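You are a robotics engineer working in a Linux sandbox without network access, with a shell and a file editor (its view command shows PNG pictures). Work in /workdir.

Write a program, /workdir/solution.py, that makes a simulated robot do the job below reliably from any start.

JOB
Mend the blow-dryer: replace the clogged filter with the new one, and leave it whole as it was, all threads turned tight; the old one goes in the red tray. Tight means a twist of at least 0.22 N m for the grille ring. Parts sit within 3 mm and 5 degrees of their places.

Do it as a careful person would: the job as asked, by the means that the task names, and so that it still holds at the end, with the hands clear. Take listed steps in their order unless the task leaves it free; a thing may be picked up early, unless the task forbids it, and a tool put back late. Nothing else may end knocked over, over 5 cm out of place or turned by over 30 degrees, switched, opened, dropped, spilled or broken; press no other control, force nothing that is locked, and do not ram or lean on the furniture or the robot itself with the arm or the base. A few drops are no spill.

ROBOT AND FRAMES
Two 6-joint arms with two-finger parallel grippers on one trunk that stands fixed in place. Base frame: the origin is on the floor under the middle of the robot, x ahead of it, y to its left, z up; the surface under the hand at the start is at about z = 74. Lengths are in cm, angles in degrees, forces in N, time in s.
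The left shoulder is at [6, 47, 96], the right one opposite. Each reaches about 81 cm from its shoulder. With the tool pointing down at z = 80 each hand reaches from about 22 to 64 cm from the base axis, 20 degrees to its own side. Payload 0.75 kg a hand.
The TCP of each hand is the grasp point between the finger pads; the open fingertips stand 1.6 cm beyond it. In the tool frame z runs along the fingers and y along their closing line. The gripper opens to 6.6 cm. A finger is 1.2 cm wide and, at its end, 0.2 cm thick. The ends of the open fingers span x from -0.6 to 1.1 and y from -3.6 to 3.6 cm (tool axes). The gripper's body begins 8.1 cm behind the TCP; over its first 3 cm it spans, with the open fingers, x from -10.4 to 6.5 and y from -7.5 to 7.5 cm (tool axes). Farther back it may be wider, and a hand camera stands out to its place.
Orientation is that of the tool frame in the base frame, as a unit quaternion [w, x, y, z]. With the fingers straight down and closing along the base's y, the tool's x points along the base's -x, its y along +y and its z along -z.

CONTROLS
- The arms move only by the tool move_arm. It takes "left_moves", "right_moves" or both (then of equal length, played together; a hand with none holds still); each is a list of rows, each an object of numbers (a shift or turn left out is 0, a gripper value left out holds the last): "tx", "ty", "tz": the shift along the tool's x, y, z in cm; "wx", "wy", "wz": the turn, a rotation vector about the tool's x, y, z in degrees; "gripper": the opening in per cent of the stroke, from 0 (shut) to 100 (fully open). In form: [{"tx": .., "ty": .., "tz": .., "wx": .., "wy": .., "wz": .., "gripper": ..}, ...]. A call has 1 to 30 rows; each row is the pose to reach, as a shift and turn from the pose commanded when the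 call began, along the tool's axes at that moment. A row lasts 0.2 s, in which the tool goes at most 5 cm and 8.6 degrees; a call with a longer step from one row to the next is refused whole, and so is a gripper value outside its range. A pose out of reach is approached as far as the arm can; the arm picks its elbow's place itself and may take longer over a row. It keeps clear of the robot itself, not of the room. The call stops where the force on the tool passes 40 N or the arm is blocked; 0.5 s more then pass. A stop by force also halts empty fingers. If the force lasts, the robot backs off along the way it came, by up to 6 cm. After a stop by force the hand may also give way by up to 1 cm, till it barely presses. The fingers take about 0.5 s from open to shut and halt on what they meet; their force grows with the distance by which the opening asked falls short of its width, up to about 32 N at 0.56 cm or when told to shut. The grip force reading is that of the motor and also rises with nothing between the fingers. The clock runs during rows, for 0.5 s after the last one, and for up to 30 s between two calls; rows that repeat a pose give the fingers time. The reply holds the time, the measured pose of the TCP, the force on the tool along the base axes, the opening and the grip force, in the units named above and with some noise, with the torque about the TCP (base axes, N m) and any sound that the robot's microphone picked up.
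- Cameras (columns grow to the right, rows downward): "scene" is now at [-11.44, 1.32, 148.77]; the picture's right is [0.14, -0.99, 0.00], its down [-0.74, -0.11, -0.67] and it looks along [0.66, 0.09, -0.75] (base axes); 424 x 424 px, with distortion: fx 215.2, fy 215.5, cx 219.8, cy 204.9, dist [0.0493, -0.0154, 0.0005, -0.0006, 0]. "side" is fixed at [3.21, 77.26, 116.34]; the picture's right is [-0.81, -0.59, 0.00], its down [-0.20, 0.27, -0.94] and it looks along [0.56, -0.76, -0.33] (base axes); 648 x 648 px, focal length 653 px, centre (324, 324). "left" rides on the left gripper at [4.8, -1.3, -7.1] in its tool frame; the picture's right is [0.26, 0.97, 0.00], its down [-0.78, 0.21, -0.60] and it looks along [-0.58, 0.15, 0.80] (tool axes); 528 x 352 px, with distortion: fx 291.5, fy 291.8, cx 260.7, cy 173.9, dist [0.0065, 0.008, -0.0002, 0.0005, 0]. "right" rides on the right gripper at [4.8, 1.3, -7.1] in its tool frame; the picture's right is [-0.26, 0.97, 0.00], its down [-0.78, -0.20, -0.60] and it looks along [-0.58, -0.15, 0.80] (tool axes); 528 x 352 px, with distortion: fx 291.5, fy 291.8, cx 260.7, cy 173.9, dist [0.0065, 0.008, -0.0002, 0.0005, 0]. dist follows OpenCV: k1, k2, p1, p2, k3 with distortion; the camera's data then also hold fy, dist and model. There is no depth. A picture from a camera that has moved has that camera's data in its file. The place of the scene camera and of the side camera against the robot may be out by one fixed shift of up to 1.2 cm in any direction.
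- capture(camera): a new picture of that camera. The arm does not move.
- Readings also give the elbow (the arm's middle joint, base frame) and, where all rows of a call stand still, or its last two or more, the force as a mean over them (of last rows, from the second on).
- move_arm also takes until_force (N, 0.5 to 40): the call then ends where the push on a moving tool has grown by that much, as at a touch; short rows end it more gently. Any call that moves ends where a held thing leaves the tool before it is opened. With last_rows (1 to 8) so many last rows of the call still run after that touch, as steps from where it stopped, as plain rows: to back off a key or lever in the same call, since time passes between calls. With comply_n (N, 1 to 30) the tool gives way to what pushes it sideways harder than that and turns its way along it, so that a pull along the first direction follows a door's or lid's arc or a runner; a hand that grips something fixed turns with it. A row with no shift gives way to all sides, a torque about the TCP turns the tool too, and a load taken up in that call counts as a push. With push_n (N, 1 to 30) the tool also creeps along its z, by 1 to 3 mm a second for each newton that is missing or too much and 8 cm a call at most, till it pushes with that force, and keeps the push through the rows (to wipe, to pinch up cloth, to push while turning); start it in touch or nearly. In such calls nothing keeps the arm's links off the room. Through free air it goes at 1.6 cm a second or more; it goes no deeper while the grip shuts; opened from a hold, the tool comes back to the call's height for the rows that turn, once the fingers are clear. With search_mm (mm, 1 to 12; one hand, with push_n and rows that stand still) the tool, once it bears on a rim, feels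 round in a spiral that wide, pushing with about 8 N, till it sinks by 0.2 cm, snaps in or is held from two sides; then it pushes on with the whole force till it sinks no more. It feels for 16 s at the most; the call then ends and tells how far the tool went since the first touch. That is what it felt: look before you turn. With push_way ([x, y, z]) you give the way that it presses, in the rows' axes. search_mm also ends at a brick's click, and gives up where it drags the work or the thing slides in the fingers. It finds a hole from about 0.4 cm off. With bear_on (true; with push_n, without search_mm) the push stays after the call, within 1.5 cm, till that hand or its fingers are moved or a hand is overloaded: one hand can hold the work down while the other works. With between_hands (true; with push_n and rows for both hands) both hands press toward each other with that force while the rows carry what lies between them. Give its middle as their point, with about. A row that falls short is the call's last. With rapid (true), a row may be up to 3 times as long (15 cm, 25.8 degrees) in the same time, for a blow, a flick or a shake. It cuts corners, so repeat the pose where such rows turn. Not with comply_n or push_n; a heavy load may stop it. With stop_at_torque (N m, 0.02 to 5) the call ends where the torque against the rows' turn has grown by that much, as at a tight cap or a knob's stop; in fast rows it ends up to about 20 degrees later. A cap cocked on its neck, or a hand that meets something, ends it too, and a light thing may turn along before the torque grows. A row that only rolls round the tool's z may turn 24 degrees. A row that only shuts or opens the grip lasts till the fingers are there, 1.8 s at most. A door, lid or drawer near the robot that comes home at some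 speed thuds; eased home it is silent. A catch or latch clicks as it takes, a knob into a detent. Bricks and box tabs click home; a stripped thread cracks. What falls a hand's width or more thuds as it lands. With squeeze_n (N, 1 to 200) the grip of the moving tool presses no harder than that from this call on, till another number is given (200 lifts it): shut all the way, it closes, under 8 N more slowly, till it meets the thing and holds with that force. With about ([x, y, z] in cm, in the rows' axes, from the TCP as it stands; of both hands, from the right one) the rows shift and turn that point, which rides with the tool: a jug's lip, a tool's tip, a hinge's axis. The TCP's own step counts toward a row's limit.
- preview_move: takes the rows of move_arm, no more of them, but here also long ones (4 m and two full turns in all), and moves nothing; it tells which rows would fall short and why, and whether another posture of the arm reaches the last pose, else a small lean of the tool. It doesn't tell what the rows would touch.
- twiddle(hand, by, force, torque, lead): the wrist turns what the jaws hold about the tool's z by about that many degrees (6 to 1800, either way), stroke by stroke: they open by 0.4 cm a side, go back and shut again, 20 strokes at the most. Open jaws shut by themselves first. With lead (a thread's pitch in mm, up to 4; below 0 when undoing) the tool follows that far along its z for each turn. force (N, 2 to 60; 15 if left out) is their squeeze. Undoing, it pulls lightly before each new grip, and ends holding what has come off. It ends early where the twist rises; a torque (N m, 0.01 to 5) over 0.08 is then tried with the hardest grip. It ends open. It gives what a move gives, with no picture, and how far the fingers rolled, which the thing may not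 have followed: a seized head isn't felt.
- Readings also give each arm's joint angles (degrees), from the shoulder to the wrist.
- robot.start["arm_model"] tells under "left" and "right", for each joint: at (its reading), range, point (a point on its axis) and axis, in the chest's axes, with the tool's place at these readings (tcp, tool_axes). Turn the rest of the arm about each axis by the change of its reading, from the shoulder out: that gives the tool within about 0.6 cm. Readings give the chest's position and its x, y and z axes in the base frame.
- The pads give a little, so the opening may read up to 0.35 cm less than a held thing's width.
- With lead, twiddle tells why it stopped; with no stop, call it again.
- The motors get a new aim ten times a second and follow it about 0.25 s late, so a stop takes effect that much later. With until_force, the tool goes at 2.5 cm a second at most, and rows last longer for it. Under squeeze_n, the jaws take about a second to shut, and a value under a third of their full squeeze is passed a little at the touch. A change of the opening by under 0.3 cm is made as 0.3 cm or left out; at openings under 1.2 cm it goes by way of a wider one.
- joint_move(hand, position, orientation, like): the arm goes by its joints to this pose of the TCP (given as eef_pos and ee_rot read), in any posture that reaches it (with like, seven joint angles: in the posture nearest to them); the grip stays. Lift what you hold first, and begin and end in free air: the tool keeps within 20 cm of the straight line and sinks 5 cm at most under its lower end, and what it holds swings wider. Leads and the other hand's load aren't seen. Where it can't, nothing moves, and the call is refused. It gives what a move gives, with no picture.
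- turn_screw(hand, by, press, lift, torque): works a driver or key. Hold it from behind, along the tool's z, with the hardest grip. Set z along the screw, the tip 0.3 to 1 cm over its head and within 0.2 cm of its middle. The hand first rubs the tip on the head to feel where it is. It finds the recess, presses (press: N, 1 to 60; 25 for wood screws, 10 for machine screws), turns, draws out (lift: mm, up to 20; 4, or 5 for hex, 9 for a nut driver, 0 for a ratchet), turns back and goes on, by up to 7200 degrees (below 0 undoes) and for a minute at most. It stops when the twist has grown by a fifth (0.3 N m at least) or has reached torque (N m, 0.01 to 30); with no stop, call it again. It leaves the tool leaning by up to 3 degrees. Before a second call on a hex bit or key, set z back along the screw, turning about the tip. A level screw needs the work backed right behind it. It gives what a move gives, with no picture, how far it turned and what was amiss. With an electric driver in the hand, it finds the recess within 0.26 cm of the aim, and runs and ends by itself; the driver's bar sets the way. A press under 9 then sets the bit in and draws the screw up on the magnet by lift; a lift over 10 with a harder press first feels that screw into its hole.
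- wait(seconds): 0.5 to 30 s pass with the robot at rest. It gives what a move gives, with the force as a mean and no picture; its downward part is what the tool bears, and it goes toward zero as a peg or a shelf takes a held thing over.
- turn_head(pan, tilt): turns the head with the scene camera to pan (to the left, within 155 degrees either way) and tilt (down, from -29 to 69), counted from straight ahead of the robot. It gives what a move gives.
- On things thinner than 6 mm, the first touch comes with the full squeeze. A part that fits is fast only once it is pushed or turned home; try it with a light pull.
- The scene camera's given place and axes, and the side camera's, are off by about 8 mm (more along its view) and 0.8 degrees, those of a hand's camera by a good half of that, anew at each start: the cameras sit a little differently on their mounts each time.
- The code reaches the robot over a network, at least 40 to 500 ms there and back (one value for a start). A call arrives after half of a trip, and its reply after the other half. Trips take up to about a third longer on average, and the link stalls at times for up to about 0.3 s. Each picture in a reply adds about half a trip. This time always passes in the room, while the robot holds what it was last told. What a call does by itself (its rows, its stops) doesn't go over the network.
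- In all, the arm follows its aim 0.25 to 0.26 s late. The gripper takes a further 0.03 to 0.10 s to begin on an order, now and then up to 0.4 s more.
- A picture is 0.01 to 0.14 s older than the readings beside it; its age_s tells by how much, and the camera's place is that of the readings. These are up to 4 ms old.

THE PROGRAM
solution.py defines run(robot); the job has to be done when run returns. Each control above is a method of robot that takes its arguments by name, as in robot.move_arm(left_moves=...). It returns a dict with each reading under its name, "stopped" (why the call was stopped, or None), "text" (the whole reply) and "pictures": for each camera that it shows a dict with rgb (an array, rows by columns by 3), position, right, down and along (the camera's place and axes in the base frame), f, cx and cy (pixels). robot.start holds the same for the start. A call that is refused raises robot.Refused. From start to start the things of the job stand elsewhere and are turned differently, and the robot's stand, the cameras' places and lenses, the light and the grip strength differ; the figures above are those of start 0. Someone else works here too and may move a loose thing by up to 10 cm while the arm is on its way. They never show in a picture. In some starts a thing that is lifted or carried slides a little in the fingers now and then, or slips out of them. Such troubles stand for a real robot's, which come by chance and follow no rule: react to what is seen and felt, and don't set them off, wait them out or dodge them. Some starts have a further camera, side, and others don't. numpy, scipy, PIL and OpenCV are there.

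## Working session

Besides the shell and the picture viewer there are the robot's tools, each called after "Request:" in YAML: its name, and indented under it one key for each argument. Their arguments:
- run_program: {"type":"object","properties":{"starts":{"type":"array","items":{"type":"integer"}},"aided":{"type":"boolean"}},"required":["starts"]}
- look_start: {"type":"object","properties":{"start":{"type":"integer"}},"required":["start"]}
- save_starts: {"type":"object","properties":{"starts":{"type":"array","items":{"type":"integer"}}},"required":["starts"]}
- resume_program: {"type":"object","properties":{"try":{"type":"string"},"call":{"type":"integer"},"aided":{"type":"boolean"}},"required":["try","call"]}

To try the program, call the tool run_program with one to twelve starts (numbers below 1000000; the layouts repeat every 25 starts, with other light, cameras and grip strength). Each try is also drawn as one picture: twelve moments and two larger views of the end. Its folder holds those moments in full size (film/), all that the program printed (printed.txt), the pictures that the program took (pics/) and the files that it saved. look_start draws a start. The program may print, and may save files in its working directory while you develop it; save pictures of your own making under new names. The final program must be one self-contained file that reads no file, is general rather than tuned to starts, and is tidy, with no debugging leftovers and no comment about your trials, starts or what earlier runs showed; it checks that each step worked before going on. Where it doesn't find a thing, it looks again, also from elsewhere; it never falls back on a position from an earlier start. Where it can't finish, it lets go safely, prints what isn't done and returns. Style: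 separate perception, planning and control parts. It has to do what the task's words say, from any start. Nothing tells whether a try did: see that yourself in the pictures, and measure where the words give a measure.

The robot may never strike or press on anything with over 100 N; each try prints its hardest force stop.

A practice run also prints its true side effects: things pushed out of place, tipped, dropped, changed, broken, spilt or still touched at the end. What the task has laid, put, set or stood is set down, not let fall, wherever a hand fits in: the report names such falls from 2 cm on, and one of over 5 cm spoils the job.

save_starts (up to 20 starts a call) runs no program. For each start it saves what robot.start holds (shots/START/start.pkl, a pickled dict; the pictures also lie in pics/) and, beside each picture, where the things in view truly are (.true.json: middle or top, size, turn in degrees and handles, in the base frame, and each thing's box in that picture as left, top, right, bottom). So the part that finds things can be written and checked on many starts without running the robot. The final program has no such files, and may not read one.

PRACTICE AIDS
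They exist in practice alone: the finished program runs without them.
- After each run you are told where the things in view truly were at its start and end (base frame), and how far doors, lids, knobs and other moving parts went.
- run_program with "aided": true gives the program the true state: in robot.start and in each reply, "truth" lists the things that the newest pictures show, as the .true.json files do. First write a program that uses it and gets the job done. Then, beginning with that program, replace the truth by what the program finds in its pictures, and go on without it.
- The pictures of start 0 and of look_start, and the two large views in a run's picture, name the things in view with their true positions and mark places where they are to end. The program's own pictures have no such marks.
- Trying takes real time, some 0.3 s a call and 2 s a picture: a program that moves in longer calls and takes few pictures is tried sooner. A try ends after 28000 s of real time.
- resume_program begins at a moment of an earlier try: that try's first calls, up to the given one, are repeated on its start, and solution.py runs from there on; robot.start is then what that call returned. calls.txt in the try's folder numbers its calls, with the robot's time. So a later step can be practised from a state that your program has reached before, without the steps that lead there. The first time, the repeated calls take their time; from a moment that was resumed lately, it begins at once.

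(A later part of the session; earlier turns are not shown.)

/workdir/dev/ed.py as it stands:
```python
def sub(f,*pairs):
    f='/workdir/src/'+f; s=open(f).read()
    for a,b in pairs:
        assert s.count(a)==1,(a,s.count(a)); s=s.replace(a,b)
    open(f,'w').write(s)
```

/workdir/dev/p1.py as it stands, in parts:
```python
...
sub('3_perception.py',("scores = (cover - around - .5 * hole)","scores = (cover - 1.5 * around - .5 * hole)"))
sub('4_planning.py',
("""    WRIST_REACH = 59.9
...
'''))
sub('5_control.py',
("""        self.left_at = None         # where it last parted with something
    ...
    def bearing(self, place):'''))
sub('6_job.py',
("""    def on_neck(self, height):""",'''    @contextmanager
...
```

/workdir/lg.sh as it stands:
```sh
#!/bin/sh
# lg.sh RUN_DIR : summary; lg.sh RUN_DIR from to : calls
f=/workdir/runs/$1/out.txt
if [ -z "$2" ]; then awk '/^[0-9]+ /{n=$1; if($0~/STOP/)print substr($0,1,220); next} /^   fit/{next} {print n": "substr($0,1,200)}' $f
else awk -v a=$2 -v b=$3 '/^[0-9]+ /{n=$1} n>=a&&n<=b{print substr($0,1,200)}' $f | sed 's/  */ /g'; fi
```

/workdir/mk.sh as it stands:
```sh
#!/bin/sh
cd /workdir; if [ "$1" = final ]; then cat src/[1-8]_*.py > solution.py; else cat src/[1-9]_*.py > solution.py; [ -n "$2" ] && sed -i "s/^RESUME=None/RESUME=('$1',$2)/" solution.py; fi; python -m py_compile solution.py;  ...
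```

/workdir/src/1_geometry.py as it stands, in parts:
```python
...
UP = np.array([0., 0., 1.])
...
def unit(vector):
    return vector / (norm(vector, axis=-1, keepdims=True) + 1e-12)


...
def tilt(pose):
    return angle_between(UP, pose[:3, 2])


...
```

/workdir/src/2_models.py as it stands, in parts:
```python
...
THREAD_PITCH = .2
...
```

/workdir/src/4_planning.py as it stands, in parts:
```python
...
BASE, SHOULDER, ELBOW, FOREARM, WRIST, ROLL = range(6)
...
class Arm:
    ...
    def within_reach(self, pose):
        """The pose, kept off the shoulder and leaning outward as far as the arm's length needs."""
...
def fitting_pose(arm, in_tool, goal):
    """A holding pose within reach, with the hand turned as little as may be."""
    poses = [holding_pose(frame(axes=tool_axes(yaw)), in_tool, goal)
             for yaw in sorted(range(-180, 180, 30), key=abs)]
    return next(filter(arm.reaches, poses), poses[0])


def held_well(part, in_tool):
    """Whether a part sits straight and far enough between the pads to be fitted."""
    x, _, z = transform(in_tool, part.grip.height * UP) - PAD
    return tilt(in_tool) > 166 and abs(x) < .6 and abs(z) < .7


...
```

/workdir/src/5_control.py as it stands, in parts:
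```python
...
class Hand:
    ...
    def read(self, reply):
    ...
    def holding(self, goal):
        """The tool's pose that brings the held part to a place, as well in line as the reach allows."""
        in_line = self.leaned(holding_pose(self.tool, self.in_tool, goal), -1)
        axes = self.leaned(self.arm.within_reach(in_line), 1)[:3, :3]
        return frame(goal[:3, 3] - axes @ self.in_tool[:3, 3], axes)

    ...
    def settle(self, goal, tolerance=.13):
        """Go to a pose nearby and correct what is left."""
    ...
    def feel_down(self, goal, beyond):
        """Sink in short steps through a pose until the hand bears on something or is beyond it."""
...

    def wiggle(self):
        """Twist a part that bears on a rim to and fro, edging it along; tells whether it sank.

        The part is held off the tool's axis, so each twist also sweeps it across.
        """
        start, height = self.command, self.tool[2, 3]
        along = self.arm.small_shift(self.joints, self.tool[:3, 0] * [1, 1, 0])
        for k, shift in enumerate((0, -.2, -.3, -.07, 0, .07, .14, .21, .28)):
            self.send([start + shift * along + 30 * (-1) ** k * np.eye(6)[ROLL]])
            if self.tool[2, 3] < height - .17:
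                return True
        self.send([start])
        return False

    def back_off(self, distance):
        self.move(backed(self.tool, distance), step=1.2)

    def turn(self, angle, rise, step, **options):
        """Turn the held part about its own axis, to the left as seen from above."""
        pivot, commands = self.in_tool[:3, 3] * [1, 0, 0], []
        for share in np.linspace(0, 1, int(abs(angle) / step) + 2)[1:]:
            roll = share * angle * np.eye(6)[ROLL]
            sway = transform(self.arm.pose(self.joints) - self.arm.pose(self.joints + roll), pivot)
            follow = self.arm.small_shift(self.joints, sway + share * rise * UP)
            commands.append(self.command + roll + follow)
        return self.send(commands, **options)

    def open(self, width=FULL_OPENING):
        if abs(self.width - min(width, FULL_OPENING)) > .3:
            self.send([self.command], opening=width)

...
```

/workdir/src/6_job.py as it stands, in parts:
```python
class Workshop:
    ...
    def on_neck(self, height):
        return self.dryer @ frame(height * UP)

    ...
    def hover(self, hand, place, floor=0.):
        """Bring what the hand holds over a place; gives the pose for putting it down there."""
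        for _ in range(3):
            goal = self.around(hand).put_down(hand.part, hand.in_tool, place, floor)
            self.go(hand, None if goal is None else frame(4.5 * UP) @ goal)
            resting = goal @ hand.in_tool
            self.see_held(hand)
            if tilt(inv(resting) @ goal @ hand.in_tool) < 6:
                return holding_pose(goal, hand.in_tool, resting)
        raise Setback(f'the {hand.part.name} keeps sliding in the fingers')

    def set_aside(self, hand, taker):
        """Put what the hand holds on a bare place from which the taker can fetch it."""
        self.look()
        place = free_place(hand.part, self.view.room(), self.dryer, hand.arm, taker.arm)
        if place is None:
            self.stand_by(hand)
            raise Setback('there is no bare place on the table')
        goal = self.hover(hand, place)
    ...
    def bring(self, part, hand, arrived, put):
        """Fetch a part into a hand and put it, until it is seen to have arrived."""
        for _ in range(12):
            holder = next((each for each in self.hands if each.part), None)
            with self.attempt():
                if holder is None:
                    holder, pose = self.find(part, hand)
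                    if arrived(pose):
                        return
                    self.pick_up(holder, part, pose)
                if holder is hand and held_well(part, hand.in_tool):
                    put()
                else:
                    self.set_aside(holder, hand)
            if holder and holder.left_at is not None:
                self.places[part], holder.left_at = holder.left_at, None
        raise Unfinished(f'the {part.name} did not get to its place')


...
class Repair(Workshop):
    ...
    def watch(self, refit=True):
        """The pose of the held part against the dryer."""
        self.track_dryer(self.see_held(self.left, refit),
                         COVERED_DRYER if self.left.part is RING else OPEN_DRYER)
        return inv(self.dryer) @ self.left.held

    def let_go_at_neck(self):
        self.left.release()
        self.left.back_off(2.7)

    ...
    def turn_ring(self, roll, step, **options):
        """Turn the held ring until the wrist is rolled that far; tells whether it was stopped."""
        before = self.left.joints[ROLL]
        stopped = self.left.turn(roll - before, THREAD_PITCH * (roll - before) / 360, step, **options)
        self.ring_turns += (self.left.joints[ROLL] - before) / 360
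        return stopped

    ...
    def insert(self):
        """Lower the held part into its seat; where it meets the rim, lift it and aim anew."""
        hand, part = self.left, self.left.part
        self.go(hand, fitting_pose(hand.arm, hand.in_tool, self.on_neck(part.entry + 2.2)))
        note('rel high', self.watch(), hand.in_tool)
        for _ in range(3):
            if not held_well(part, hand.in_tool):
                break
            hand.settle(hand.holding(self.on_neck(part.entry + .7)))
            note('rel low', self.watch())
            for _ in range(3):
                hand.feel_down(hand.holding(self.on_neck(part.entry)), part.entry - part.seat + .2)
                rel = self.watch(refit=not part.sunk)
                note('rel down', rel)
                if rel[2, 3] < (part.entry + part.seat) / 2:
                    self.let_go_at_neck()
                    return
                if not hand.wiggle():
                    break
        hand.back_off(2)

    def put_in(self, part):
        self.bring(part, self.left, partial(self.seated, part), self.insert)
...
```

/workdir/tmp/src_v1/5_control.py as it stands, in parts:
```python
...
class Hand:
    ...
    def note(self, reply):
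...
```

```bash
cd /workdir; for s in 11 19 5 17 18 22; do echo == $s; awk '/STEP put in the new/{p=1} /STEP put the clogged/{p=0} p' runs/019_start$s/out.txt | grep "rel high\|rel down\|wiggle\|turns\|off home\|SETB" | sed 's/  */ /g; s/ne\[[^]]*\]y[-0-9]*t[0-9]*//' | cut -c1-150; done
```

```text
== 11
SETBACK the new filter was not where it had been seen
rel high [ 0.12 -0.23 2. ] tilt[-1.6 -2.5] [ 0.24 -0. 2.92] tilt[-0.1 -0.7]
rel down [-0. 0.01 -1.14] tilt[-0.6 0.7]
rel high [-0.18 0.19 1.28] tilt[ 0.5 -1. ] [0.18 0.01 3.14] tilt[0.5 1.7]
rel down [ 0.04 0.07 -0.06] tilt[0. 0.1]
166 262 insert>wiggle 2 [53.65 15.04 91.25] q6 63.3 w 3.77 Fz 4.5 Tz -0.04  bl[53.5, 14.9, 89.4]y-74t2 
rel down [ 0. -0.07 -0.63] tilt[-1.4 0.9]
rel high [-0.01 0.07 2.18] tilt[-1. -2.5] [ 0.2 -0.02 1.91] tilt[0. 0.3]
rel down [-0.04 -0.09 0.56] tilt[-7.8 6.8]
195 298 insert>wiggle 2 [53.71 14.98 90.99] q6 93.0 w 5.92 Fz 4.4 Tz -0.25  bl[53.5, 14.7, 89.4]y-48t2 gr[53.5, 14.7, 89.8]y112t12 
196 300 insert>wiggle 8 [53.94 14.88 90.88] q6 35.6 w 5.86 Fz 9.7 Tz 0.23  bl[53.5, 14.8, 89.4]y-97t2 gr[53.6, 14.8, 89.8]y59t15 
rel down [-0.06 0.06 0.49] tilt[-3.7 13.1]
198 302 insert>wiggle 2 [53.9 14.92 90.88] q6 62.6 w 5.86 Fz 7.9 Tz -0.31  bl[53.5, 14.7, 89.4]y-71t2 gr[53.6, 14.7, 89.8]y86t14 
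199 304 insert>wiggle 8 [53.95 14.78 90.94] q6 5.2 w 5.86 Fz 4.0 Tz 0.09  bl[53.5, 14.9, 89.4]y-121t2 gr[53.7, 14.8, 89.9]y29t15 
200 307 insert>wiggle 8 [53.97 14.89 90.89] q6 62.4 w 5.86 Fz 13.6 Tz -0.36  bl[53.6, 14.7, 89.4]y-76t3 gr[53.7, 14.7, 89.8]y86t13 
201 309 insert>wiggle 8 [54.02 14.81 91. ] q6 5.3 w 5.86 Fz 4.1 Tz 0.14  bl[53.6, 14.9, 89.4]y-123t2 gr[53.7, 14.8, 89.9]y29t15 
202 312 insert>wiggle 8 [53.86 14.95 90.89] q6 62.9 w 5.86 Fz 8.3 Tz -0.25  bl[53.5, 14.7, 89.4]y-76t2 gr[53.6, 14.7, 89.8]y86t13 
203 314 insert>wiggle 8 [53.83 14.79 90.91] q6 4.8 w 5.86 Fz 13.4 Tz 0.13  bl[53.4, 14.9, 89.4]y-122t2 gr[53.5, 14.8, 89.9]y28t14 
204 316 insert>wiggle 8 [53.75 14.91 90.86] q6 62.6 w 5.86 Fz 10.5 Tz -0.28  bl[53.4, 14.7, 89.4]y-74t2 gr[53.4, 14.7, 89.8]y86t12 
205 319 insert>wiggle 8 [53.69 14.78 90.88] q6 5.3 w 5.86 Fz 7.2 Tz 0.17  bl[53.3, 14.8, 89.4]y-119t1 gr[53.4, 14.8, 89.8]y29t15 
206 321 insert>wiggle 8 [53.65 14.95 90.9 ] q6 62.7 w 5.86 Fz 9.9 Tz -0.32  bl[53.2, 14.7, 89.4]y-75t1 gr[53.3, 14.8, 89.8]y86t14 
207 323 insert>wiggle 4 [53.73 14.88 90.88] q6 34.8 w 5.86 Fz 9.1 Tz 0.08  bl[53.3, 14.8, 89.4]y-91t1 gr[53.4, 14.8, 89.8]y58t14 
rel high [0.07 0. 2.01] tilt[-0.5 -1.3] [ 0.17 -0.02 1.74] tilt[ 0.4 -0. ]
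rel down [ 0.06 -0.1 0.87] tilt[0.8 0.3]
241 365 insert>wiggle 2 [53.46 14.68 91.21] q6 -56.1 w 5.86 Fz 16.4 Tz -0.09  bl[53.2, 14.8, 89.4]y-67t2 gr[53.4, 14.7, 90.2]y-34t2 
242 368 insert>wiggle 8 [53.12 14.36 91.19] q6 -114.6 w 5.86 Fz 6.5 Tz 0.09  bl[53.3, 14.7, 89.4]y-114t1 gr[53.1, 14.3, 90.1]y-93t3 
243 370 insert>wiggle 8 [53.27 14.69 90.17] q6 -59.5 w 5.92 Fz 0.7 Tz -0.99  bl[53.2, 14.6, 89.4]y-113t2 gr[53.2, 14.7, 89.1]y-42t2 
rel down [-0.02 0.04 -0.23] tilt[ 0.3 -0.1]
turns 1.1261228692375127 twist 0.07
off home [ 0.36 -0.22 -0.42]
turns 0.2526146338896279 twist 0.06
off home [ 0.59 -0.3 -0.58]
turns -0.08840599246541425 twist 0.6
off home [ 0.02 0. -0.39]
== 19
rel high [0.19 0.12 1.77] tilt[-0.9 -1.4] [0.37 0.01 2.9 ] tilt[-0.3 0.6]
rel down [-0.06 -0.05 -1.21] tilt[-0.3 1. ]
rel high [-0.02 -0.1 1.49] tilt[-2.2 -1.3] [ 0.47 -0.06 3.08] tilt[3.6 3.6]
rel down [-0.04 0.09 -0.65] tilt[-0.7 1.2]
rel high [ 0.06 -0.03 2.22] tilt[ 0.2 -1.7] [ 0.43 -0.02 1.98] tilt[1.2 1.5]
rel down [-0.02 -0. -0.25] tilt[-0.2 0.2]
turns 1.1208952207706284 twist 0.02
off home [ 0.1 -0.31 -0.3 ]
turns 0.24311104802616013 twist 0.04
off home [ 0.41 -0.29 -0.59]
turns -0.0563204630267348 twist 0.59
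off home [ 0.06 -0.05 -0.52]
== 5
rel high [ 0.06 -0.07 2.03] tilt[-0.3 0.2] [0.21 0. 2.88] tilt[-0.2 -0.7]
rel down [ 0.02 -0.04 -1.18] tilt[0.1 0.9]
rel high [-0.17 0.09 1.32] tilt[ 1.3 -0.2] [0.36 0. 3.12] tilt[1.1 1.4]
rel down [ 0.01 0.1 -0.16] tilt[ 1.5 -0. ]
172 264 insert>wiggle 2 [48.52 9.83 91.11] q6 70.8 w 3.89 Fz 4.6 Tz -0.03  bl[48.3, 9.7, 89.5]y-60t3 
rel down [ 0.01 -0.15 -0.66] tilt[-0.9 0.2]
rel high [-0.03 -0.29 2.77] tilt[-0.4 -1. ] [ 0.22 -0.02 1.89] tilt[ 0.5 -0.1]
rel down [ 0.06 -0.03 0.83] tilt[0.5 0.2]
201 301 insert>wiggle 2 [48.4 9.74 90.28] q6 70.3 w 5.88 Fz -1.3 Tz -0.07  bl[48.4, 9.6, 89.4]y-60t2 gr[48.3, 9.7, 89.1]y85t2 
rel down [-0.04 -0.06 -0.27] tilt[-0.6 0.4]
turns 1.1256452198256517 twist 0.05
off home [ 0.33 -0.34 -0.53]
turns 0.25187961684054105 twist 0.1
off home [ 0.36 -0.3 -0.48]
turns -0.08821166254503329 twist 0.54
off home [ 0.45 -0.2 -0.67]
== 17
rel high [-0.26 0.1 1.17] tilt[-0.4 0.9] [0.2 0.01 3.24] tilt[-0.3 -0.8]
rel down [-0.14 0.02 -1.16] tilt[1.3 2. ]
rel high [-0.26 -0.2 1.75] tilt[ 1.1 -0.5] [0.45 0. 3.07] tilt[0.9 1.7]
rel down [ 0.03 0.06 -0.57] tilt[-0. 0.8]
rel high [-0.08 0.12 2.53] tilt[0.2 1.8] [0.38 0.01 1.97] tilt[-0.8 -0.2]
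rel down [-0.04 -0.07 0.82] tilt[ 0.3 -0.3]
184 260 insert>wiggle 2 [48.74 14.82 90.87] q6 65.1 w 5.87 Fz 0.9 Tz -0.04  bl[48.4, 14.6, 89.4]y-76t2 gr[48.4, 14.5, 89.5]y82t3 
rel down [-0.03 -0.15 0.06] tilt[1.3 0.7]
turns 1.1311421311629875 twist 0.07
off home [ 0.46 -0.26 -0.63]
turns 0.26243687837641605 twist 0.03
off home [ 0.1 -0.27 -0.68]
turns -0.03825914127677606 twist 0.56
off home [ 0.29 -0.3 -0.63]
== 18
rel high [-0.42 -0.13 1.7 ] tilt[0.5 0.2] [0.24 0.01 2.86] tilt[-0.4 -1. ]
rel down [-0.01 0.01 -1.18] tilt[0.1 1.5]
rel high [-0.17 0.14 2.32] tilt[ 0. -0.] [0.31 0.01 2.97] tilt[1.1 1.5]
rel down [ 0.03 0.09 -0.51] tilt[ 1.3 -0.4]
rel high [ 0.09 -0.18 3.37] tilt[-0.2 -0.8] [ 0.37 -0.01 1.92] tilt[-0.6 -0.3]
rel down [0.16 0.18 0.89] tilt[-0.1 0.6]
196 324 insert>wiggle 2 [48.26 9.09 90.64] q6 69.4 w 5.86 Fz 2.4 Tz 0.0  bl[48.2, 9.7, 89.4]y-80t2 gr[48.2, 9.8, 89.3]y86t2 
rel down [-0.02 -0.05 -0.22] tilt[-0.6 0.3]
turns 1.1273934920890072 twist 0.03
off home [ 0.51 -0.3 -0.65]
turns 0.2551484109219512 twist 0.03
off home [ 0.28 -0.23 -0.62]
turns -0.07784994228977668 twist 0.53
off home [ 0.26 -0.16 -0.45]
== 22
rel high [ 0.12 -0.04 1.56] tilt[0.3 0.8] [0.35 0.02 2.83] tilt[-0.9 -0.8]
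rel down [-0.08 0.05 -1.17] tilt[0.9 1.4]
rel high [-0.52 0.17 1.56] tilt[1.2 0.6] [0.5 0.04 3.06] tilt[-0.1 1.9]
rel down [ 0.04 0.15 -0.05] tilt[0.3 0.4]
159 261 insert>wiggle 2 [48.63 14.49 91.38] q6 65.4 w 3.91 Fz 2.2 Tz -0.03  bl[48.4, 14.6, 89.4]y-60t3 
rel down [ 0.09 -0.14 -0.58] tilt[-2. 1.4]
rel high [-0.19 0.06 2.1 ] tilt[0.7 0.8] [0.32 0.01 2.04] tilt[-0.9 -0.8]
rel down [-0.01 0.09 0.87] tilt[0.5 0.2]
186 298 insert>wiggle 2 [48.48 14.09 91.7 ] q6 64.9 w 5.87 Fz 8.3 Tz -0.05  bl[48.5, 14.6, 89.4]y-60t2 gr[48.4, 14.2, 90.2]y85t3 
187 300 insert>wiggle 8 [48.42 14.23 91.62] q6 6.4 w 5.87 Fz 10.4 Tz 0.13  bl[48.9, 14.7, 89.4]y-93t3 gr[48.3, 14.7, 90.1]y27t2 
188 303 insert>wiggle 8 [48.96 14.49 91.49] q6 65.0 w 5.87 Fz 8.0 Tz -0.09  bl[48.8, 14.7, 89.4]y-74t3 gr[48.9, 14.6, 90.0]y86t4 
rel down [ 0.17 -0.04 0.61] tilt[ 2.5 -2.8]
190 305 insert>wiggle 2 [48.82 14.59 90.99] q6 95.0 w 5.87 Fz 1.3 Tz -0.02  bl[48.7, 14.7, 89.4]y-71t3 gr[48.8, 14.6, 89.5]y116t6 
rel down [ 0.11 -0.02 0.24] tilt[3.1 0.2]
194 309 insert>wiggle 2 [48.6 14.59 90.69] q6 124.7 w 5.87 Fz 5.6 Tz -0.02  bl[48.7, 14.6, 89.4]y-69t3 gr[48.7, 14.6, 89.2]y146t7 
rel down [ 0.05 0.01 -0.27] tilt[-0.8 0.8]
turns 1.1317541679448988 twist 0.08
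off home [ 0.68 -0.33 -0.48]
turns 0.2645175497662021 twist 0.09
off home [ 0.16 -0.3 -0.56]
turns -0.04842903549275494 twist 0.2
off home [ 0.09 -0.16 -0.41]
turns -0.053886733905172284 twist 0.52
off home [ 0.03 -0.26 -0.49]
```

View /workdir/runs/019_start11/film.png

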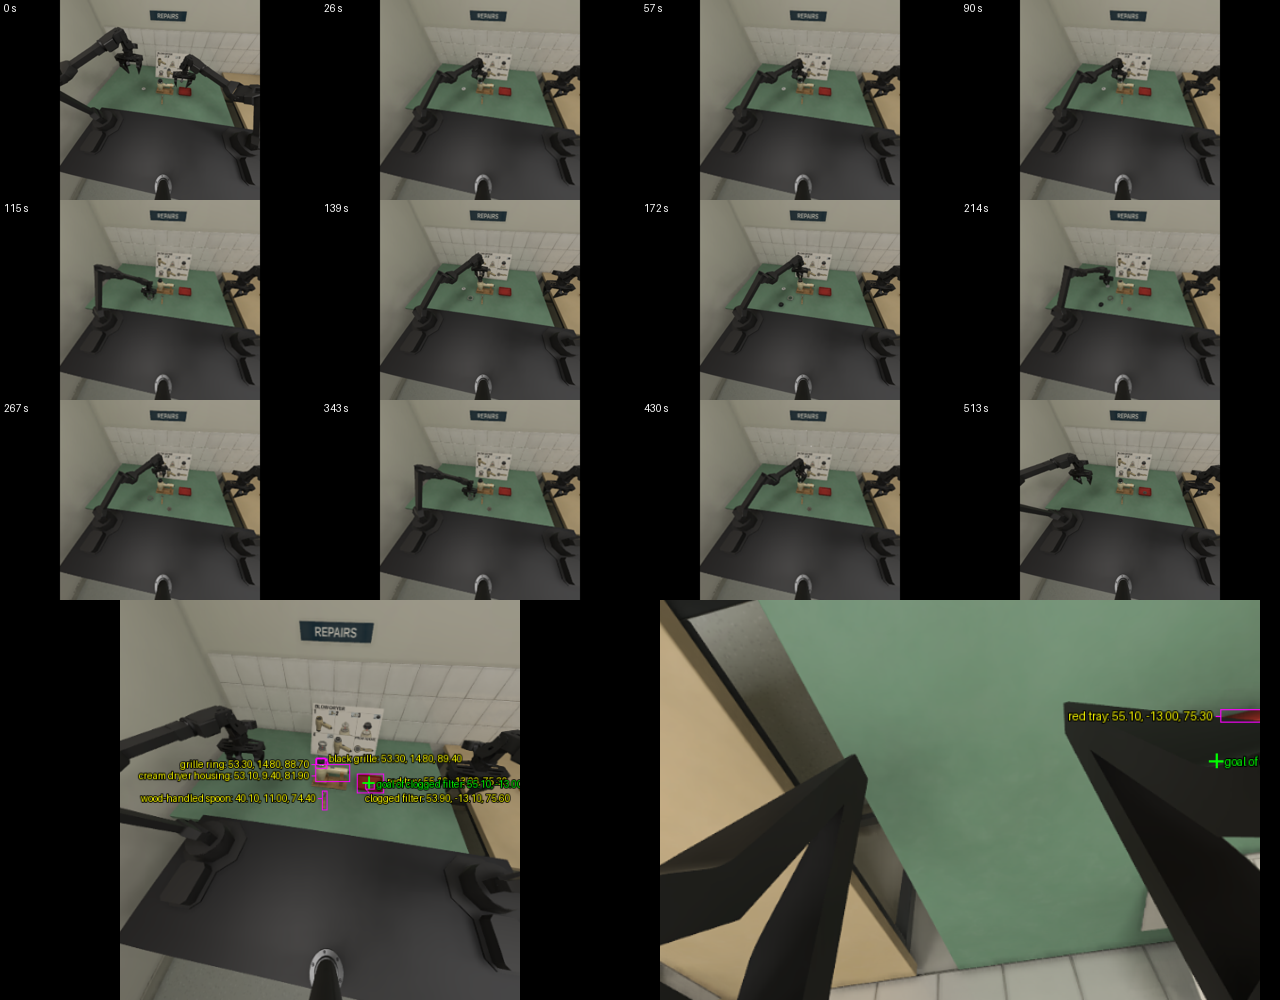

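```bash
cd /workdir && ./lg.sh 019_start11 186 196 | sed 's/ne\[[^]]*\]y[-0-9]*t[0-9]*//'; ./lg.sh 019_start11 236 250 | grep -v "fit "| sed 's/ne\[[^]]*\]y[-0-9]*t[0-9]*//'; ./lg.sh 019_start22 228 272 | grep -v "fit "| sed 's/ne\[[^]]*\]y[-0-9]*t[0-9]*//'; grep -il "crack\|sound" runs/*/out.txt; grep -h -i -o "'[a-z ]*sound[^}]*\|'hear[^}]*" runs/01[5-9]*/out.txt | sort | uniq -c
```

```text
186 289 insert>settle 1 [53.58 14.89 91.73] q6 64.2 w 5.92 Fz 1.4 Tz 0.01  bl[53.5, 14.9, 89.4]y-73t2 gr[53.4, 14.8, 90.5]y82t1 
187 290 settle>trim 1 [53.6 14.89 91.69] q6 64.2 w 5.92 Fz 1.0 Tz 0.01  bl[53.5, 14.9, 89.4]y-73t2 gr[53.5, 14.8, 90.4]y82t1 
188 291 settle>trim 1 [53.55 15.01 91.63] q6 64.2 w 5.92 Fz -4.1 Tz 0.02  bl[53.5, 14.9, 89.4]y-73t2 gr[53.4, 14.9, 90.4]y82t1 
189 292 settle>trim 1 [53.58 15.05 91.7 ] q6 64.2 w 5.92 Fz -2.3 Tz 0.0  bl[53.5, 14.9, 89.4]y-73t2 gr[53.4, 15.0, 90.5]y82t1 
 fit 86 pic 190 best_fit 1 0.92 [53.42 14.93 89.83] tilt[0.1 0.9] d [ 0.01 -0.01 -0.01]
 fit 87 pic 190 track_dryer 5 0.84 [53.42 14.87 88.66] tilt[1.3 2.2] d [ 0.01 -0.05 -0.03]
rel low [-0.04 0.08 1.17] tilt[-1.2 -1.3]
191 294 feel_down>trim 1 [53.7 15.09 91.46] q6 64.2 w 5.92 Fz 4.4 Tz 0.02  bl[53.5, 14.9, 89.4]y-73t2 gr[53.6, 15.0, 90.2]y82t1 
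192 295 feel_down>trim 1 [53.7 15.07 91.2 ] q6 64.2 w 5.92 Fz 2.3 Tz 0.01  bl[53.4, 14.8, 89.4]y-73t2 gr[53.5, 14.9, 90.0]y82t8 
193 296 feel_down>trim 1 [53.7 15.01 91.13] q6 64.3 w 5.92 Fz 8.4 Tz 0.01  bl[53.5, 14.8, 89.4]y-73t2 gr[53.5, 14.8, 89.9]y83t10 
 fit 88 pic 194 best_fit 1 0.90 [53.38 14.72 89.2 ] tilt[-5.8 9. ] d [-0.14 -0.11 0.03]
 fit 89 pic 194 track_dryer 5 0.82 [53.4 14.82 88.64] tilt[1.7 2. ] d [-0.02 -0.05 -0.02]
rel down [-0.04 -0.09 0.56] tilt[-7.8 6.8]
195 298 insert>wiggle 2 [53.71 14.98 90.99] q6 93.0 w 5.92 Fz 4.4 Tz -0.25  bl[53.5, 14.7, 89.4]y-48t2 gr[53.5, 14.7, 89.8]y112t12 
196 300 insert>wiggle 8 [53.94 14.88 90.88] q6 35.6 w 5.86 Fz 9.7 Tz 0.23  bl[53.5, 14.8, 89.4]y-97t2 gr[53.6, 14.8, 89.8]y59t15 
 fit 90 pic 197 best_fit 1 0.84 [53.39 14.84 89.14] tilt[-1.5 15.1] d [-0.14 -0.04 0.13]
 fit 91 pic 197 track_dryer 5 0.75 [53.43 14.8 88.65] tilt[1.8 1.9] d [ 0.03 -0.03 0.01]
rel down [-0.06 0.06 0.49] tilt[-3.7 13.1]
236 360 feel_down>trim 1 [53.28 14.54 91.21] q6 -85.2 w 5.86 Fz 4.9 Tz 0.01  bl[53.2, 14.8, 89.4]y-91t1 gr[53.2, 14.6, 90.2]y-64t1 
237 361 feel_down>trim 1 [53.3 14.55 91.2 ] q6 -85.2 w 5.86 Fz 3.9 Tz -0.04  bl[53.2, 14.8, 89.4]y-91t1 gr[53.2, 14.6, 90.2]y-64t2 
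238 362 feel_down>trim 1 [53.33 14.53 91.2 ] q6 -85.2 w 5.86 Fz 4.5 Tz -0.01  bl[53.2, 14.8, 89.4]y-91t2 gr[53.3, 14.6, 90.2]y-64t2 
239 363 feel_down>trim 1 [53.39 14.54 91.23] q6 -85.2 w 5.86 Fz 6.7 Tz 0.0  bl[53.2, 14.8, 89.4]y-91t2 gr[53.3, 14.5, 90.2]y-64t2 
rel down [ 0.06 -0.1 0.87] tilt[0.8 0.3]
241 365 insert>wiggle 2 [53.46 14.68 91.21] q6 -56.1 w 5.86 Fz 16.4 Tz -0.09  bl[53.2, 14.8, 89.4]y-67t2 gr[53.4, 14.7, 90.2]y-34t2 
242 368 insert>wiggle 8 [53.12 14.36 91.19] q6 -114.6 w 5.86 Fz 6.5 Tz 0.09  bl[53.3, 14.7, 89.4]y-114t1 gr[53.1, 14.3, 90.1]y-93t3 
243 370 insert>wiggle 8 [53.27 14.69 90.17] q6 -59.5 w 5.92 Fz 0.7 Tz -0.99  bl[53.2, 14.6, 89.4]y-113t2 gr[53.2, 14.7, 89.1]y-42t2 
244 371 feel_down>trim 1 [53.24 14.73 90.15] q6 -58.6 w 5.89 Fz 5.8 Tz -0.8  bl[53.2, 14.6, 89.4]y-113t2 gr[53.1, 14.7, 89.1]y-42t2 
rel down [-0.02 0.04 -0.23] tilt[ 0.3 -0.1]
246 373 let_go_at_neck>release 3 [53.3 14.77 90.14] q6 -58.7 w 6.61 Fz -3.0 Tz -0.04  bl[53.2, 14.6, 89.4]y-113t2 gr[53.1, 14.7, 89.1]y-42t2 
247 375 let_go_at_neck>back_off 4 [53.36 14.72 92.25] q6 -58.7 w 6.61 Fz -0.2 Tz 0.0  bl[53.2, 14.6, 89.4]y-113t2 gr[53.1, 14.7, 89.1]y-42t2 
248 378 find>go 11 [53.19 14.65 94.37] q6 34.3 w 6.61 Fz 0.1 Tz 0.01  bl[53.2, 14.6, 89.4]y-113t2 gr[53.1, 14.7, 89.1]y-42t2 
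seated? [-0.03 -0.02 0.28] tilt[-0.7 0.5]
250 383 tighten_stroke>grip_ring 17 [53.15 14.72 93.37] q6 165.4 w 6.61 Fz 1.3 Tz -0.03  bl[53.2, 14.6, 89.4]y-113t2 gr[53.1, 14.7, 89.1]y-42t2 
228 367 grip_ring>settle 2 [47.85 14.94 90.41] q6 162.7 w 6.59 Fz 1.0 Tz -0.03  bl[48.3, 15.0, 89.4]y-68t1 gr[48.3, 14.9, 88.9]y-169t1 
229 369 grip_ring>take 1 [47.87 14.99 90.39] q6 162.8 w 5.95 Fz -3.2 Tz 0.01  bl[48.3, 14.9, 89.4]y-68t1 gr[48.3, 14.9, 88.9]y-169t1 
230 370 feel_down>trim 1 [47.89 14.97 90.36] q6 162.8 w 5.95 Fz 4.2 Tz 0.03  bl[48.3, 14.9, 89.4]y-68t1 gr[48.3, 14.9, 88.9]y-169t1 
231 371 feel_down>trim 1 [47.93 14.96 90.38] q6 162.8 w 5.95 Fz 8.4 Tz -0.01  bl[48.3, 14.9, 89.4]y-68t1 gr[48.3, 14.9, 88.9]y-169t1 
232 378 turn_ring>turn 30 [48.47 14.22 90.23] q6 -13.7 w 5.95 Fz 13.6 Tz 0.03  bl[48.2, 14.8, 89.4]y-68t1 gr[48.3, 14.8, 88.8]y14t1 
233 383 turn_ring>turn 23 [47.68 14.5 90.01] q6 -149.5 w 5.95 Fz 9.6 Tz 0.09  bl[48.3, 14.8, 89.4]y-68t2 gr[48.3, 14.7, 88.7]y-122t2 
turns 0.2645175497662021 twist 0.09
off home [ 0.16 -0.3 -0.56]
234 385 let_go_at_neck>release 3 [47.68 14.52 90.02] q6 -149.6 w 6.59 Fz 1.0 Tz 0.0  bl[48.3, 14.8, 89.4]y-68t2 gr[48.3, 14.7, 88.7]y-122t2 
235 387 let_go_at_neck>back_off 4 [47.74 14.41 92.25] q6 -149.3 w 6.59 Fz -3.0 Tz 0.0  bl[48.3, 14.8, 89.4]y-68t2 gr[48.3, 14.7, 88.7]y-122t2 
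236 394 tighten_stroke>grip_ring 30 [47.89 14.38 92.8 ] q6 85.3 w 6.59 Fz -0.5 Tz 0.04  bl[48.3, 14.8, 89.4]y-68t2 gr[48.3, 14.7, 88.7]y-122t2 
237 396 tighten_stroke>grip_ring 10 [48.21 14.75 93.04] q6 162.8 w 6.59 Fz 0.5 Tz -0.01  bl[48.3, 14.8, 89.4]y-68t2 gr[48.3, 14.7, 88.7]y-122t2 
239 398 grip_ring>settle 2 [48.15 14.7 91.53] q6 163.1 w 6.59 Fz 2.0 Tz 0.0  bl[48.3, 14.8, 89.4]y-68t2 gr[48.3, 14.7, 88.7]y-122t2 
240 399 settle>trim 1 [48.01 14.63 91.37] q6 163.2 w 6.59 Fz 0.6 Tz -0.02  bl[48.3, 14.8, 89.4]y-68t2 gr[48.3, 14.7, 88.7]y-122t2 
241 400 settle>trim 1 [47.79 14.75 91.31] q6 163.2 w 6.59 Fz -2.3 Tz 0.02  bl[48.3, 14.8, 89.4]y-68t2 gr[48.3, 14.7, 88.7]y-122t2 
242 402 settle>trim 1 [47.85 14.66 91.36] q6 163.2 w 6.59 Fz -0.8 Tz 0.01  bl[48.3, 14.8, 89.4]y-68t2 gr[48.3, 14.7, 88.7]y-122t2 
243 403 settle>trim 1 [47.94 14.59 91.74] q6 163.2 w 6.59 Fz 0.2 Tz 0.02  bl[48.3, 14.8, 89.4]y-68t2 gr[48.3, 14.7, 88.7]y-122t2 
244 404 grip_ring>settle 2 [47.96 14.65 90.18] q6 163.0 w 6.59 Fz 1.7 Tz -0.01  bl[48.3, 14.8, 89.4]y-68t2 gr[48.3, 14.7, 88.7]y-122t2 
245 405 grip_ring>take 1 [47.96 14.66 90.02] q6 163.0 w 5.97 Fz 7.8 Tz -0.03  bl[48.3, 14.7, 89.4]y-68t2 gr[48.3, 14.7, 88.7]y-122t2 
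246 410 turn_ring>turn 30 [48.19 14.61 90.01] q6 67.8 w 5.97 Fz 0.4 Tz -0.24  bl[48.1, 14.8, 89.4]y-68t1 gr[48.1, 14.8, 88.7]y143t1 STOP stopped in row 18 (left hand): the to
247 411 turn_ring>turn 1 [48.19 14.61 90. ] q6 68.0 w 5.97 Fz 5.7 Tz 0.21  bl[48.1, 14.8, 89.4]y-68t1 gr[48.1, 14.8, 88.7]y143t1 
248 412 turn_ring>turn 1 [48.19 14.61 90. ] q6 66.8 w 5.97 Fz 1.5 Tz 0.37  bl[48.1, 14.8, 89.4]y-68t1 gr[48.1, 14.8, 88.7]y142t1 
249 413 turn_ring>turn 1 [48.19 14.61 90. ] q6 65.0 w 5.97 Fz -1.1 Tz 0.44  bl[48.1, 14.8, 89.4]y-68t1 gr[48.1, 14.8, 88.7]y140t1 
250 414 turn_ring>turn 1 [48.19 14.61 90. ] q6 63.5 w 5.97 Fz -1.4 Tz 0.48  bl[48.1, 14.8, 89.4]y-68t1 gr[48.1, 14.8, 88.7]y138t1 
251 415 turn_ring>turn 1 [48.21 14.6 90. ] q6 61.4 w 5.99 Fz 1.2 Tz 0.5  bl[48.1, 14.8, 89.4]y-68t1 gr[48.1, 14.8, 88.7]y138t1 
252 416 turn_ring>turn 1 [48.22 14.6 90. ] q6 59.1 w 5.99 Fz -0.4 Tz 0.44  bl[48.1, 14.8, 89.4]y-68t1 gr[48.1, 14.8, 88.7]y138t1 
253 417 turn_ring>turn 1 [48.23 14.59 90. ] q6 56.7 w 5.97 Fz -1.4 Tz 0.39  bl[48.1, 14.8, 89.4]y-68t1 gr[48.1, 14.8, 88.7]y138t1 
254 418 turn_ring>turn 1 [48.25 14.61 90. ] q6 54.7 w 5.95 Fz -1.7 Tz 0.38  bl[48.1, 14.8, 89.4]y-68t1 gr[48.1, 14.8, 88.7]y137t1 
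255 420 turn_ring>turn 1 [48.24 14.59 90. ] q6 52.4 w 5.93 Fz 2.0 Tz 0.24  bl[48.1, 14.8, 89.4]y-68t1 gr[48.2, 14.8, 88.7]y137t1 
256 420 turn_ring>turn 1 [48.24 14.57 89.99] q6 50.4 w 5.89 Fz 6.6 Tz 0.2  bl[48.1, 14.8, 89.4]y-68t1 gr[48.2, 14.8, 88.7]y137t1 
turns -0.04842903549275494 twist 0.2
off home [ 0.09 -0.16 -0.41]
257 422 let_go_at_neck>release 3 [48.16 14.62 90.04] q6 51.6 w 6.59 Fz -2.3 Tz -0.01  bl[48.1, 14.8, 89.4]y-68t1 gr[48.2, 14.8, 88.7]y137t1 
258 424 let_go_at_neck>back_off 4 [48.29 14.56 93.5 ] q6 52.9 w 6.59 Fz -3.5 Tz -0.02  bl[48.1, 14.8, 89.4]y-68t1 gr[48.2, 14.8, 88.7]y137t1 
anchor True [ 0.04 2.1 0.42 -0.16 0.04 0.61]
260 427 tighten_stroke>grip_ring 6 [47.88 14.49 93.09] q6 163.3 w 6.59 Fz -0.2 Tz -0.02  bl[48.1, 14.8, 89.4]y-68t1 gr[48.2, 14.8, 88.7]y137t1 
262 429 grip_ring>settle 2 [47.64 14.86 90.76] q6 163.4 w 6.59 Fz 1.7 Tz 0.0  bl[48.1, 14.8, 89.4]y-68t1 gr[48.2, 14.8, 88.7]y137t1 
263 430 settle>trim 1 [47.68 14.83 90.99] q6 163.4 w 6.59 Fz -1.1 Tz -0.02  bl[48.1, 14.8, 89.4]y-68t1 gr[48.2, 14.8, 88.7]y137t1 
264 431 settle>trim 1 [47.82 14.72 91.52] q6 163.4 w 6.59 Fz -1.5 Tz -0.02  bl[48.1, 14.8, 89.4]y-68t1 gr[48.2, 14.8, 88.7]y137t1 
265 432 grip_ring>settle 2 [47.76 14.77 90.26] q6 163.1 w 6.59 Fz 2.1 Tz 0.0  bl[48.1, 14.8, 89.4]y-68t1 gr[48.2, 14.8, 88.7]y137t1 
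266 434 grip_ring>take 1 [47.76 14.79 90.12] q6 163.1 w 5.89 Fz 5.2 Tz 0.03  bl[48.1, 14.8, 89.4]y-68t1 gr[48.2, 14.8, 88.7]y137t1 
267 435 feel_down>trim 1 [47.75 14.79 90.11] q6 163.1 w 5.89 Fz 2.2 Tz 0.02  bl[48.1, 14.8, 89.4]y-68t1 gr[48.2, 14.8, 88.7]y137t1 
268 436 feel_down>trim 1 [47.75 14.79 90.1 ] q6 163.1 w 5.89 Fz 8.2 Tz 0.01  bl[48.1, 14.8, 89.4]y-68t1 gr[48.2, 14.8, 88.7]y137t1 
269 437 turn_ring>turn 30 [47.76 14.8 90.11] q6 161.2 w 5.87 Fz -0.8 Tz -0.4  bl[48.1, 14.8, 89.4]y-68t1 gr[48.2, 14.8, 88.7]y136t1 STOP stopped in row 2 (left hand): the to
270 438 turn_ring>turn 1 [47.76 14.8 90.11] q6 161.4 w 5.87 Fz 0.0 Tz 0.09  bl[48.2, 14.8, 89.4]y-68t1 gr[48.2, 14.8, 88.7]y136t1 
271 439 turn_ring>turn 1 [47.78 14.79 90.12] q6 161.1 w 5.87 Fz 2.4 Tz 0.52  bl[48.2, 14.8, 89.4]y-68t1 gr[48.2, 14.8, 88.7]y136t1 
turns -0.053886733905172284 twist 0.52
off home [ 0.03 -0.26 -0.49]
272 441 let_go_at_neck>release 3 [47.79 14.8 90.16] q6 162.6 w 6.59 Fz -0.2 Tz -0.03  bl[48.2, 14.8, 89.4]y-68t1 gr[48.2, 14.7, 88.7]y136t1 
      6 'heard': 'thud'
      1 'heard': 'thud', 'stopped in row 16 (left hand)': 'the held thing left the tool; the commanded pose is now the measured one'
      1 'heard': 'thud', 'stopped in row 18 (right hand)': 'the held thing left the tool; the commanded pose is now the measured one'
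```

```bash
cd /workdir/dev && python - <<'P'
from ed import sub
s=open('/workdir/src/5_control.py').read()
a=s.index("    def wiggle(self):"); b=s.index("    def back_off(self")
open('/workdir/src/5_control.py','w').write(s[:a]+s[b:])
sub('5_control.py',
("""    def turn(self, angle, rise, step, **options):
        \"\"\"Turn the held part about its own axis, to the left as seen from above.\"\"\"""",
"""    def turn(self, angle, shift, step, **options):
        \"\"\"Shift the held part a little while turning it about its axis, to the left from above.\"\"\""""),
("sway + share * rise * UP)","sway + share * shift)"))
sub('6_job.py',
("""        before = self.left.joints[ROLL]
        stopped = self.left.turn(roll - before, THREAD_PITCH * (roll - before) / 360, step, **options)
""","""        before = self.left.joints[ROLL]
        angle = roll - before
        stopped = self.left.turn(angle, THREAD_PITCH * angle / 360 * UP, step, **options)
"""),
("""where it meets the rim, lift it and aim anew.""","""where it catches, twist it toward the middle."""),
("""        for _ in range(3):
            if not held_well(part, hand.in_tool):
                break
            hand.settle(hand.holding(self.on_neck(part.entry + .7)))
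            note('rel low', self.watch())
            for _ in range(3):
                hand.feel_down(hand.holding(self.on_neck(part.entry)), part.entry - part.seat + .2)
                rel = self.watch(refit=not part.sunk)
                note('rel down', rel)
                if rel[2, 3] < (part.entry + part.seat) / 2:
                    self.let_go_at_neck()
                    return
                if not hand.wiggle():
                    break
        hand.back_off(2)
""","""        if not held_well(part, hand.in_tool):
            return
        hand.settle(hand.holding(self.on_neck(part.entry + .7)))
        note('rel low', self.watch())
        for _ in range(5):
            hand.feel_down(hand.holding(self.on_neck(part.entry)), part.entry - part.seat + .2)
            offset = self.watch(refit=not part.sunk)
            note('rel down', offset)
            if offset[2, 3] < (part.entry + part.seat) / 2:
                self.let_go_at_neck()
                return
            if tilt(offset) > 8:
                break
            hand.turn(-22, -.2 * unit(self.dryer[:3, :2] @ offset[:2, 3]) * [1, 1, 0], step=6)
        hand.back_off(2)
"""),
("        for _ in range(12):\n            holder","        for _ in range(16):\n            holder"))
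sub('4_planning.py',("for yaw in sorted(range(-180, 180, 30), key=abs)]","for yaw in sorted(range(-60, 121, 30), key=abs)]"))
P
cd ..; ./mk.sh
```

```text
1589 solution.py
```

```bash
cd /workdir/dev && python - <<'P'
from ed import sub
sub('4_planning.py',("""    return next(filter(arm.reaches, poses), poses[0])""",
"""    return min(poses, key=lambda pose: max(3, tilt(inv(pose) @ arm.within_reach(pose))))"""),
("A holding pose within reach, with the hand turned as little as may be.","A holding pose within reach or nearly so, with the hand turned as little as may be."))
P
cd ..; ./mk.sh
```

```text
1589 solution.py
```

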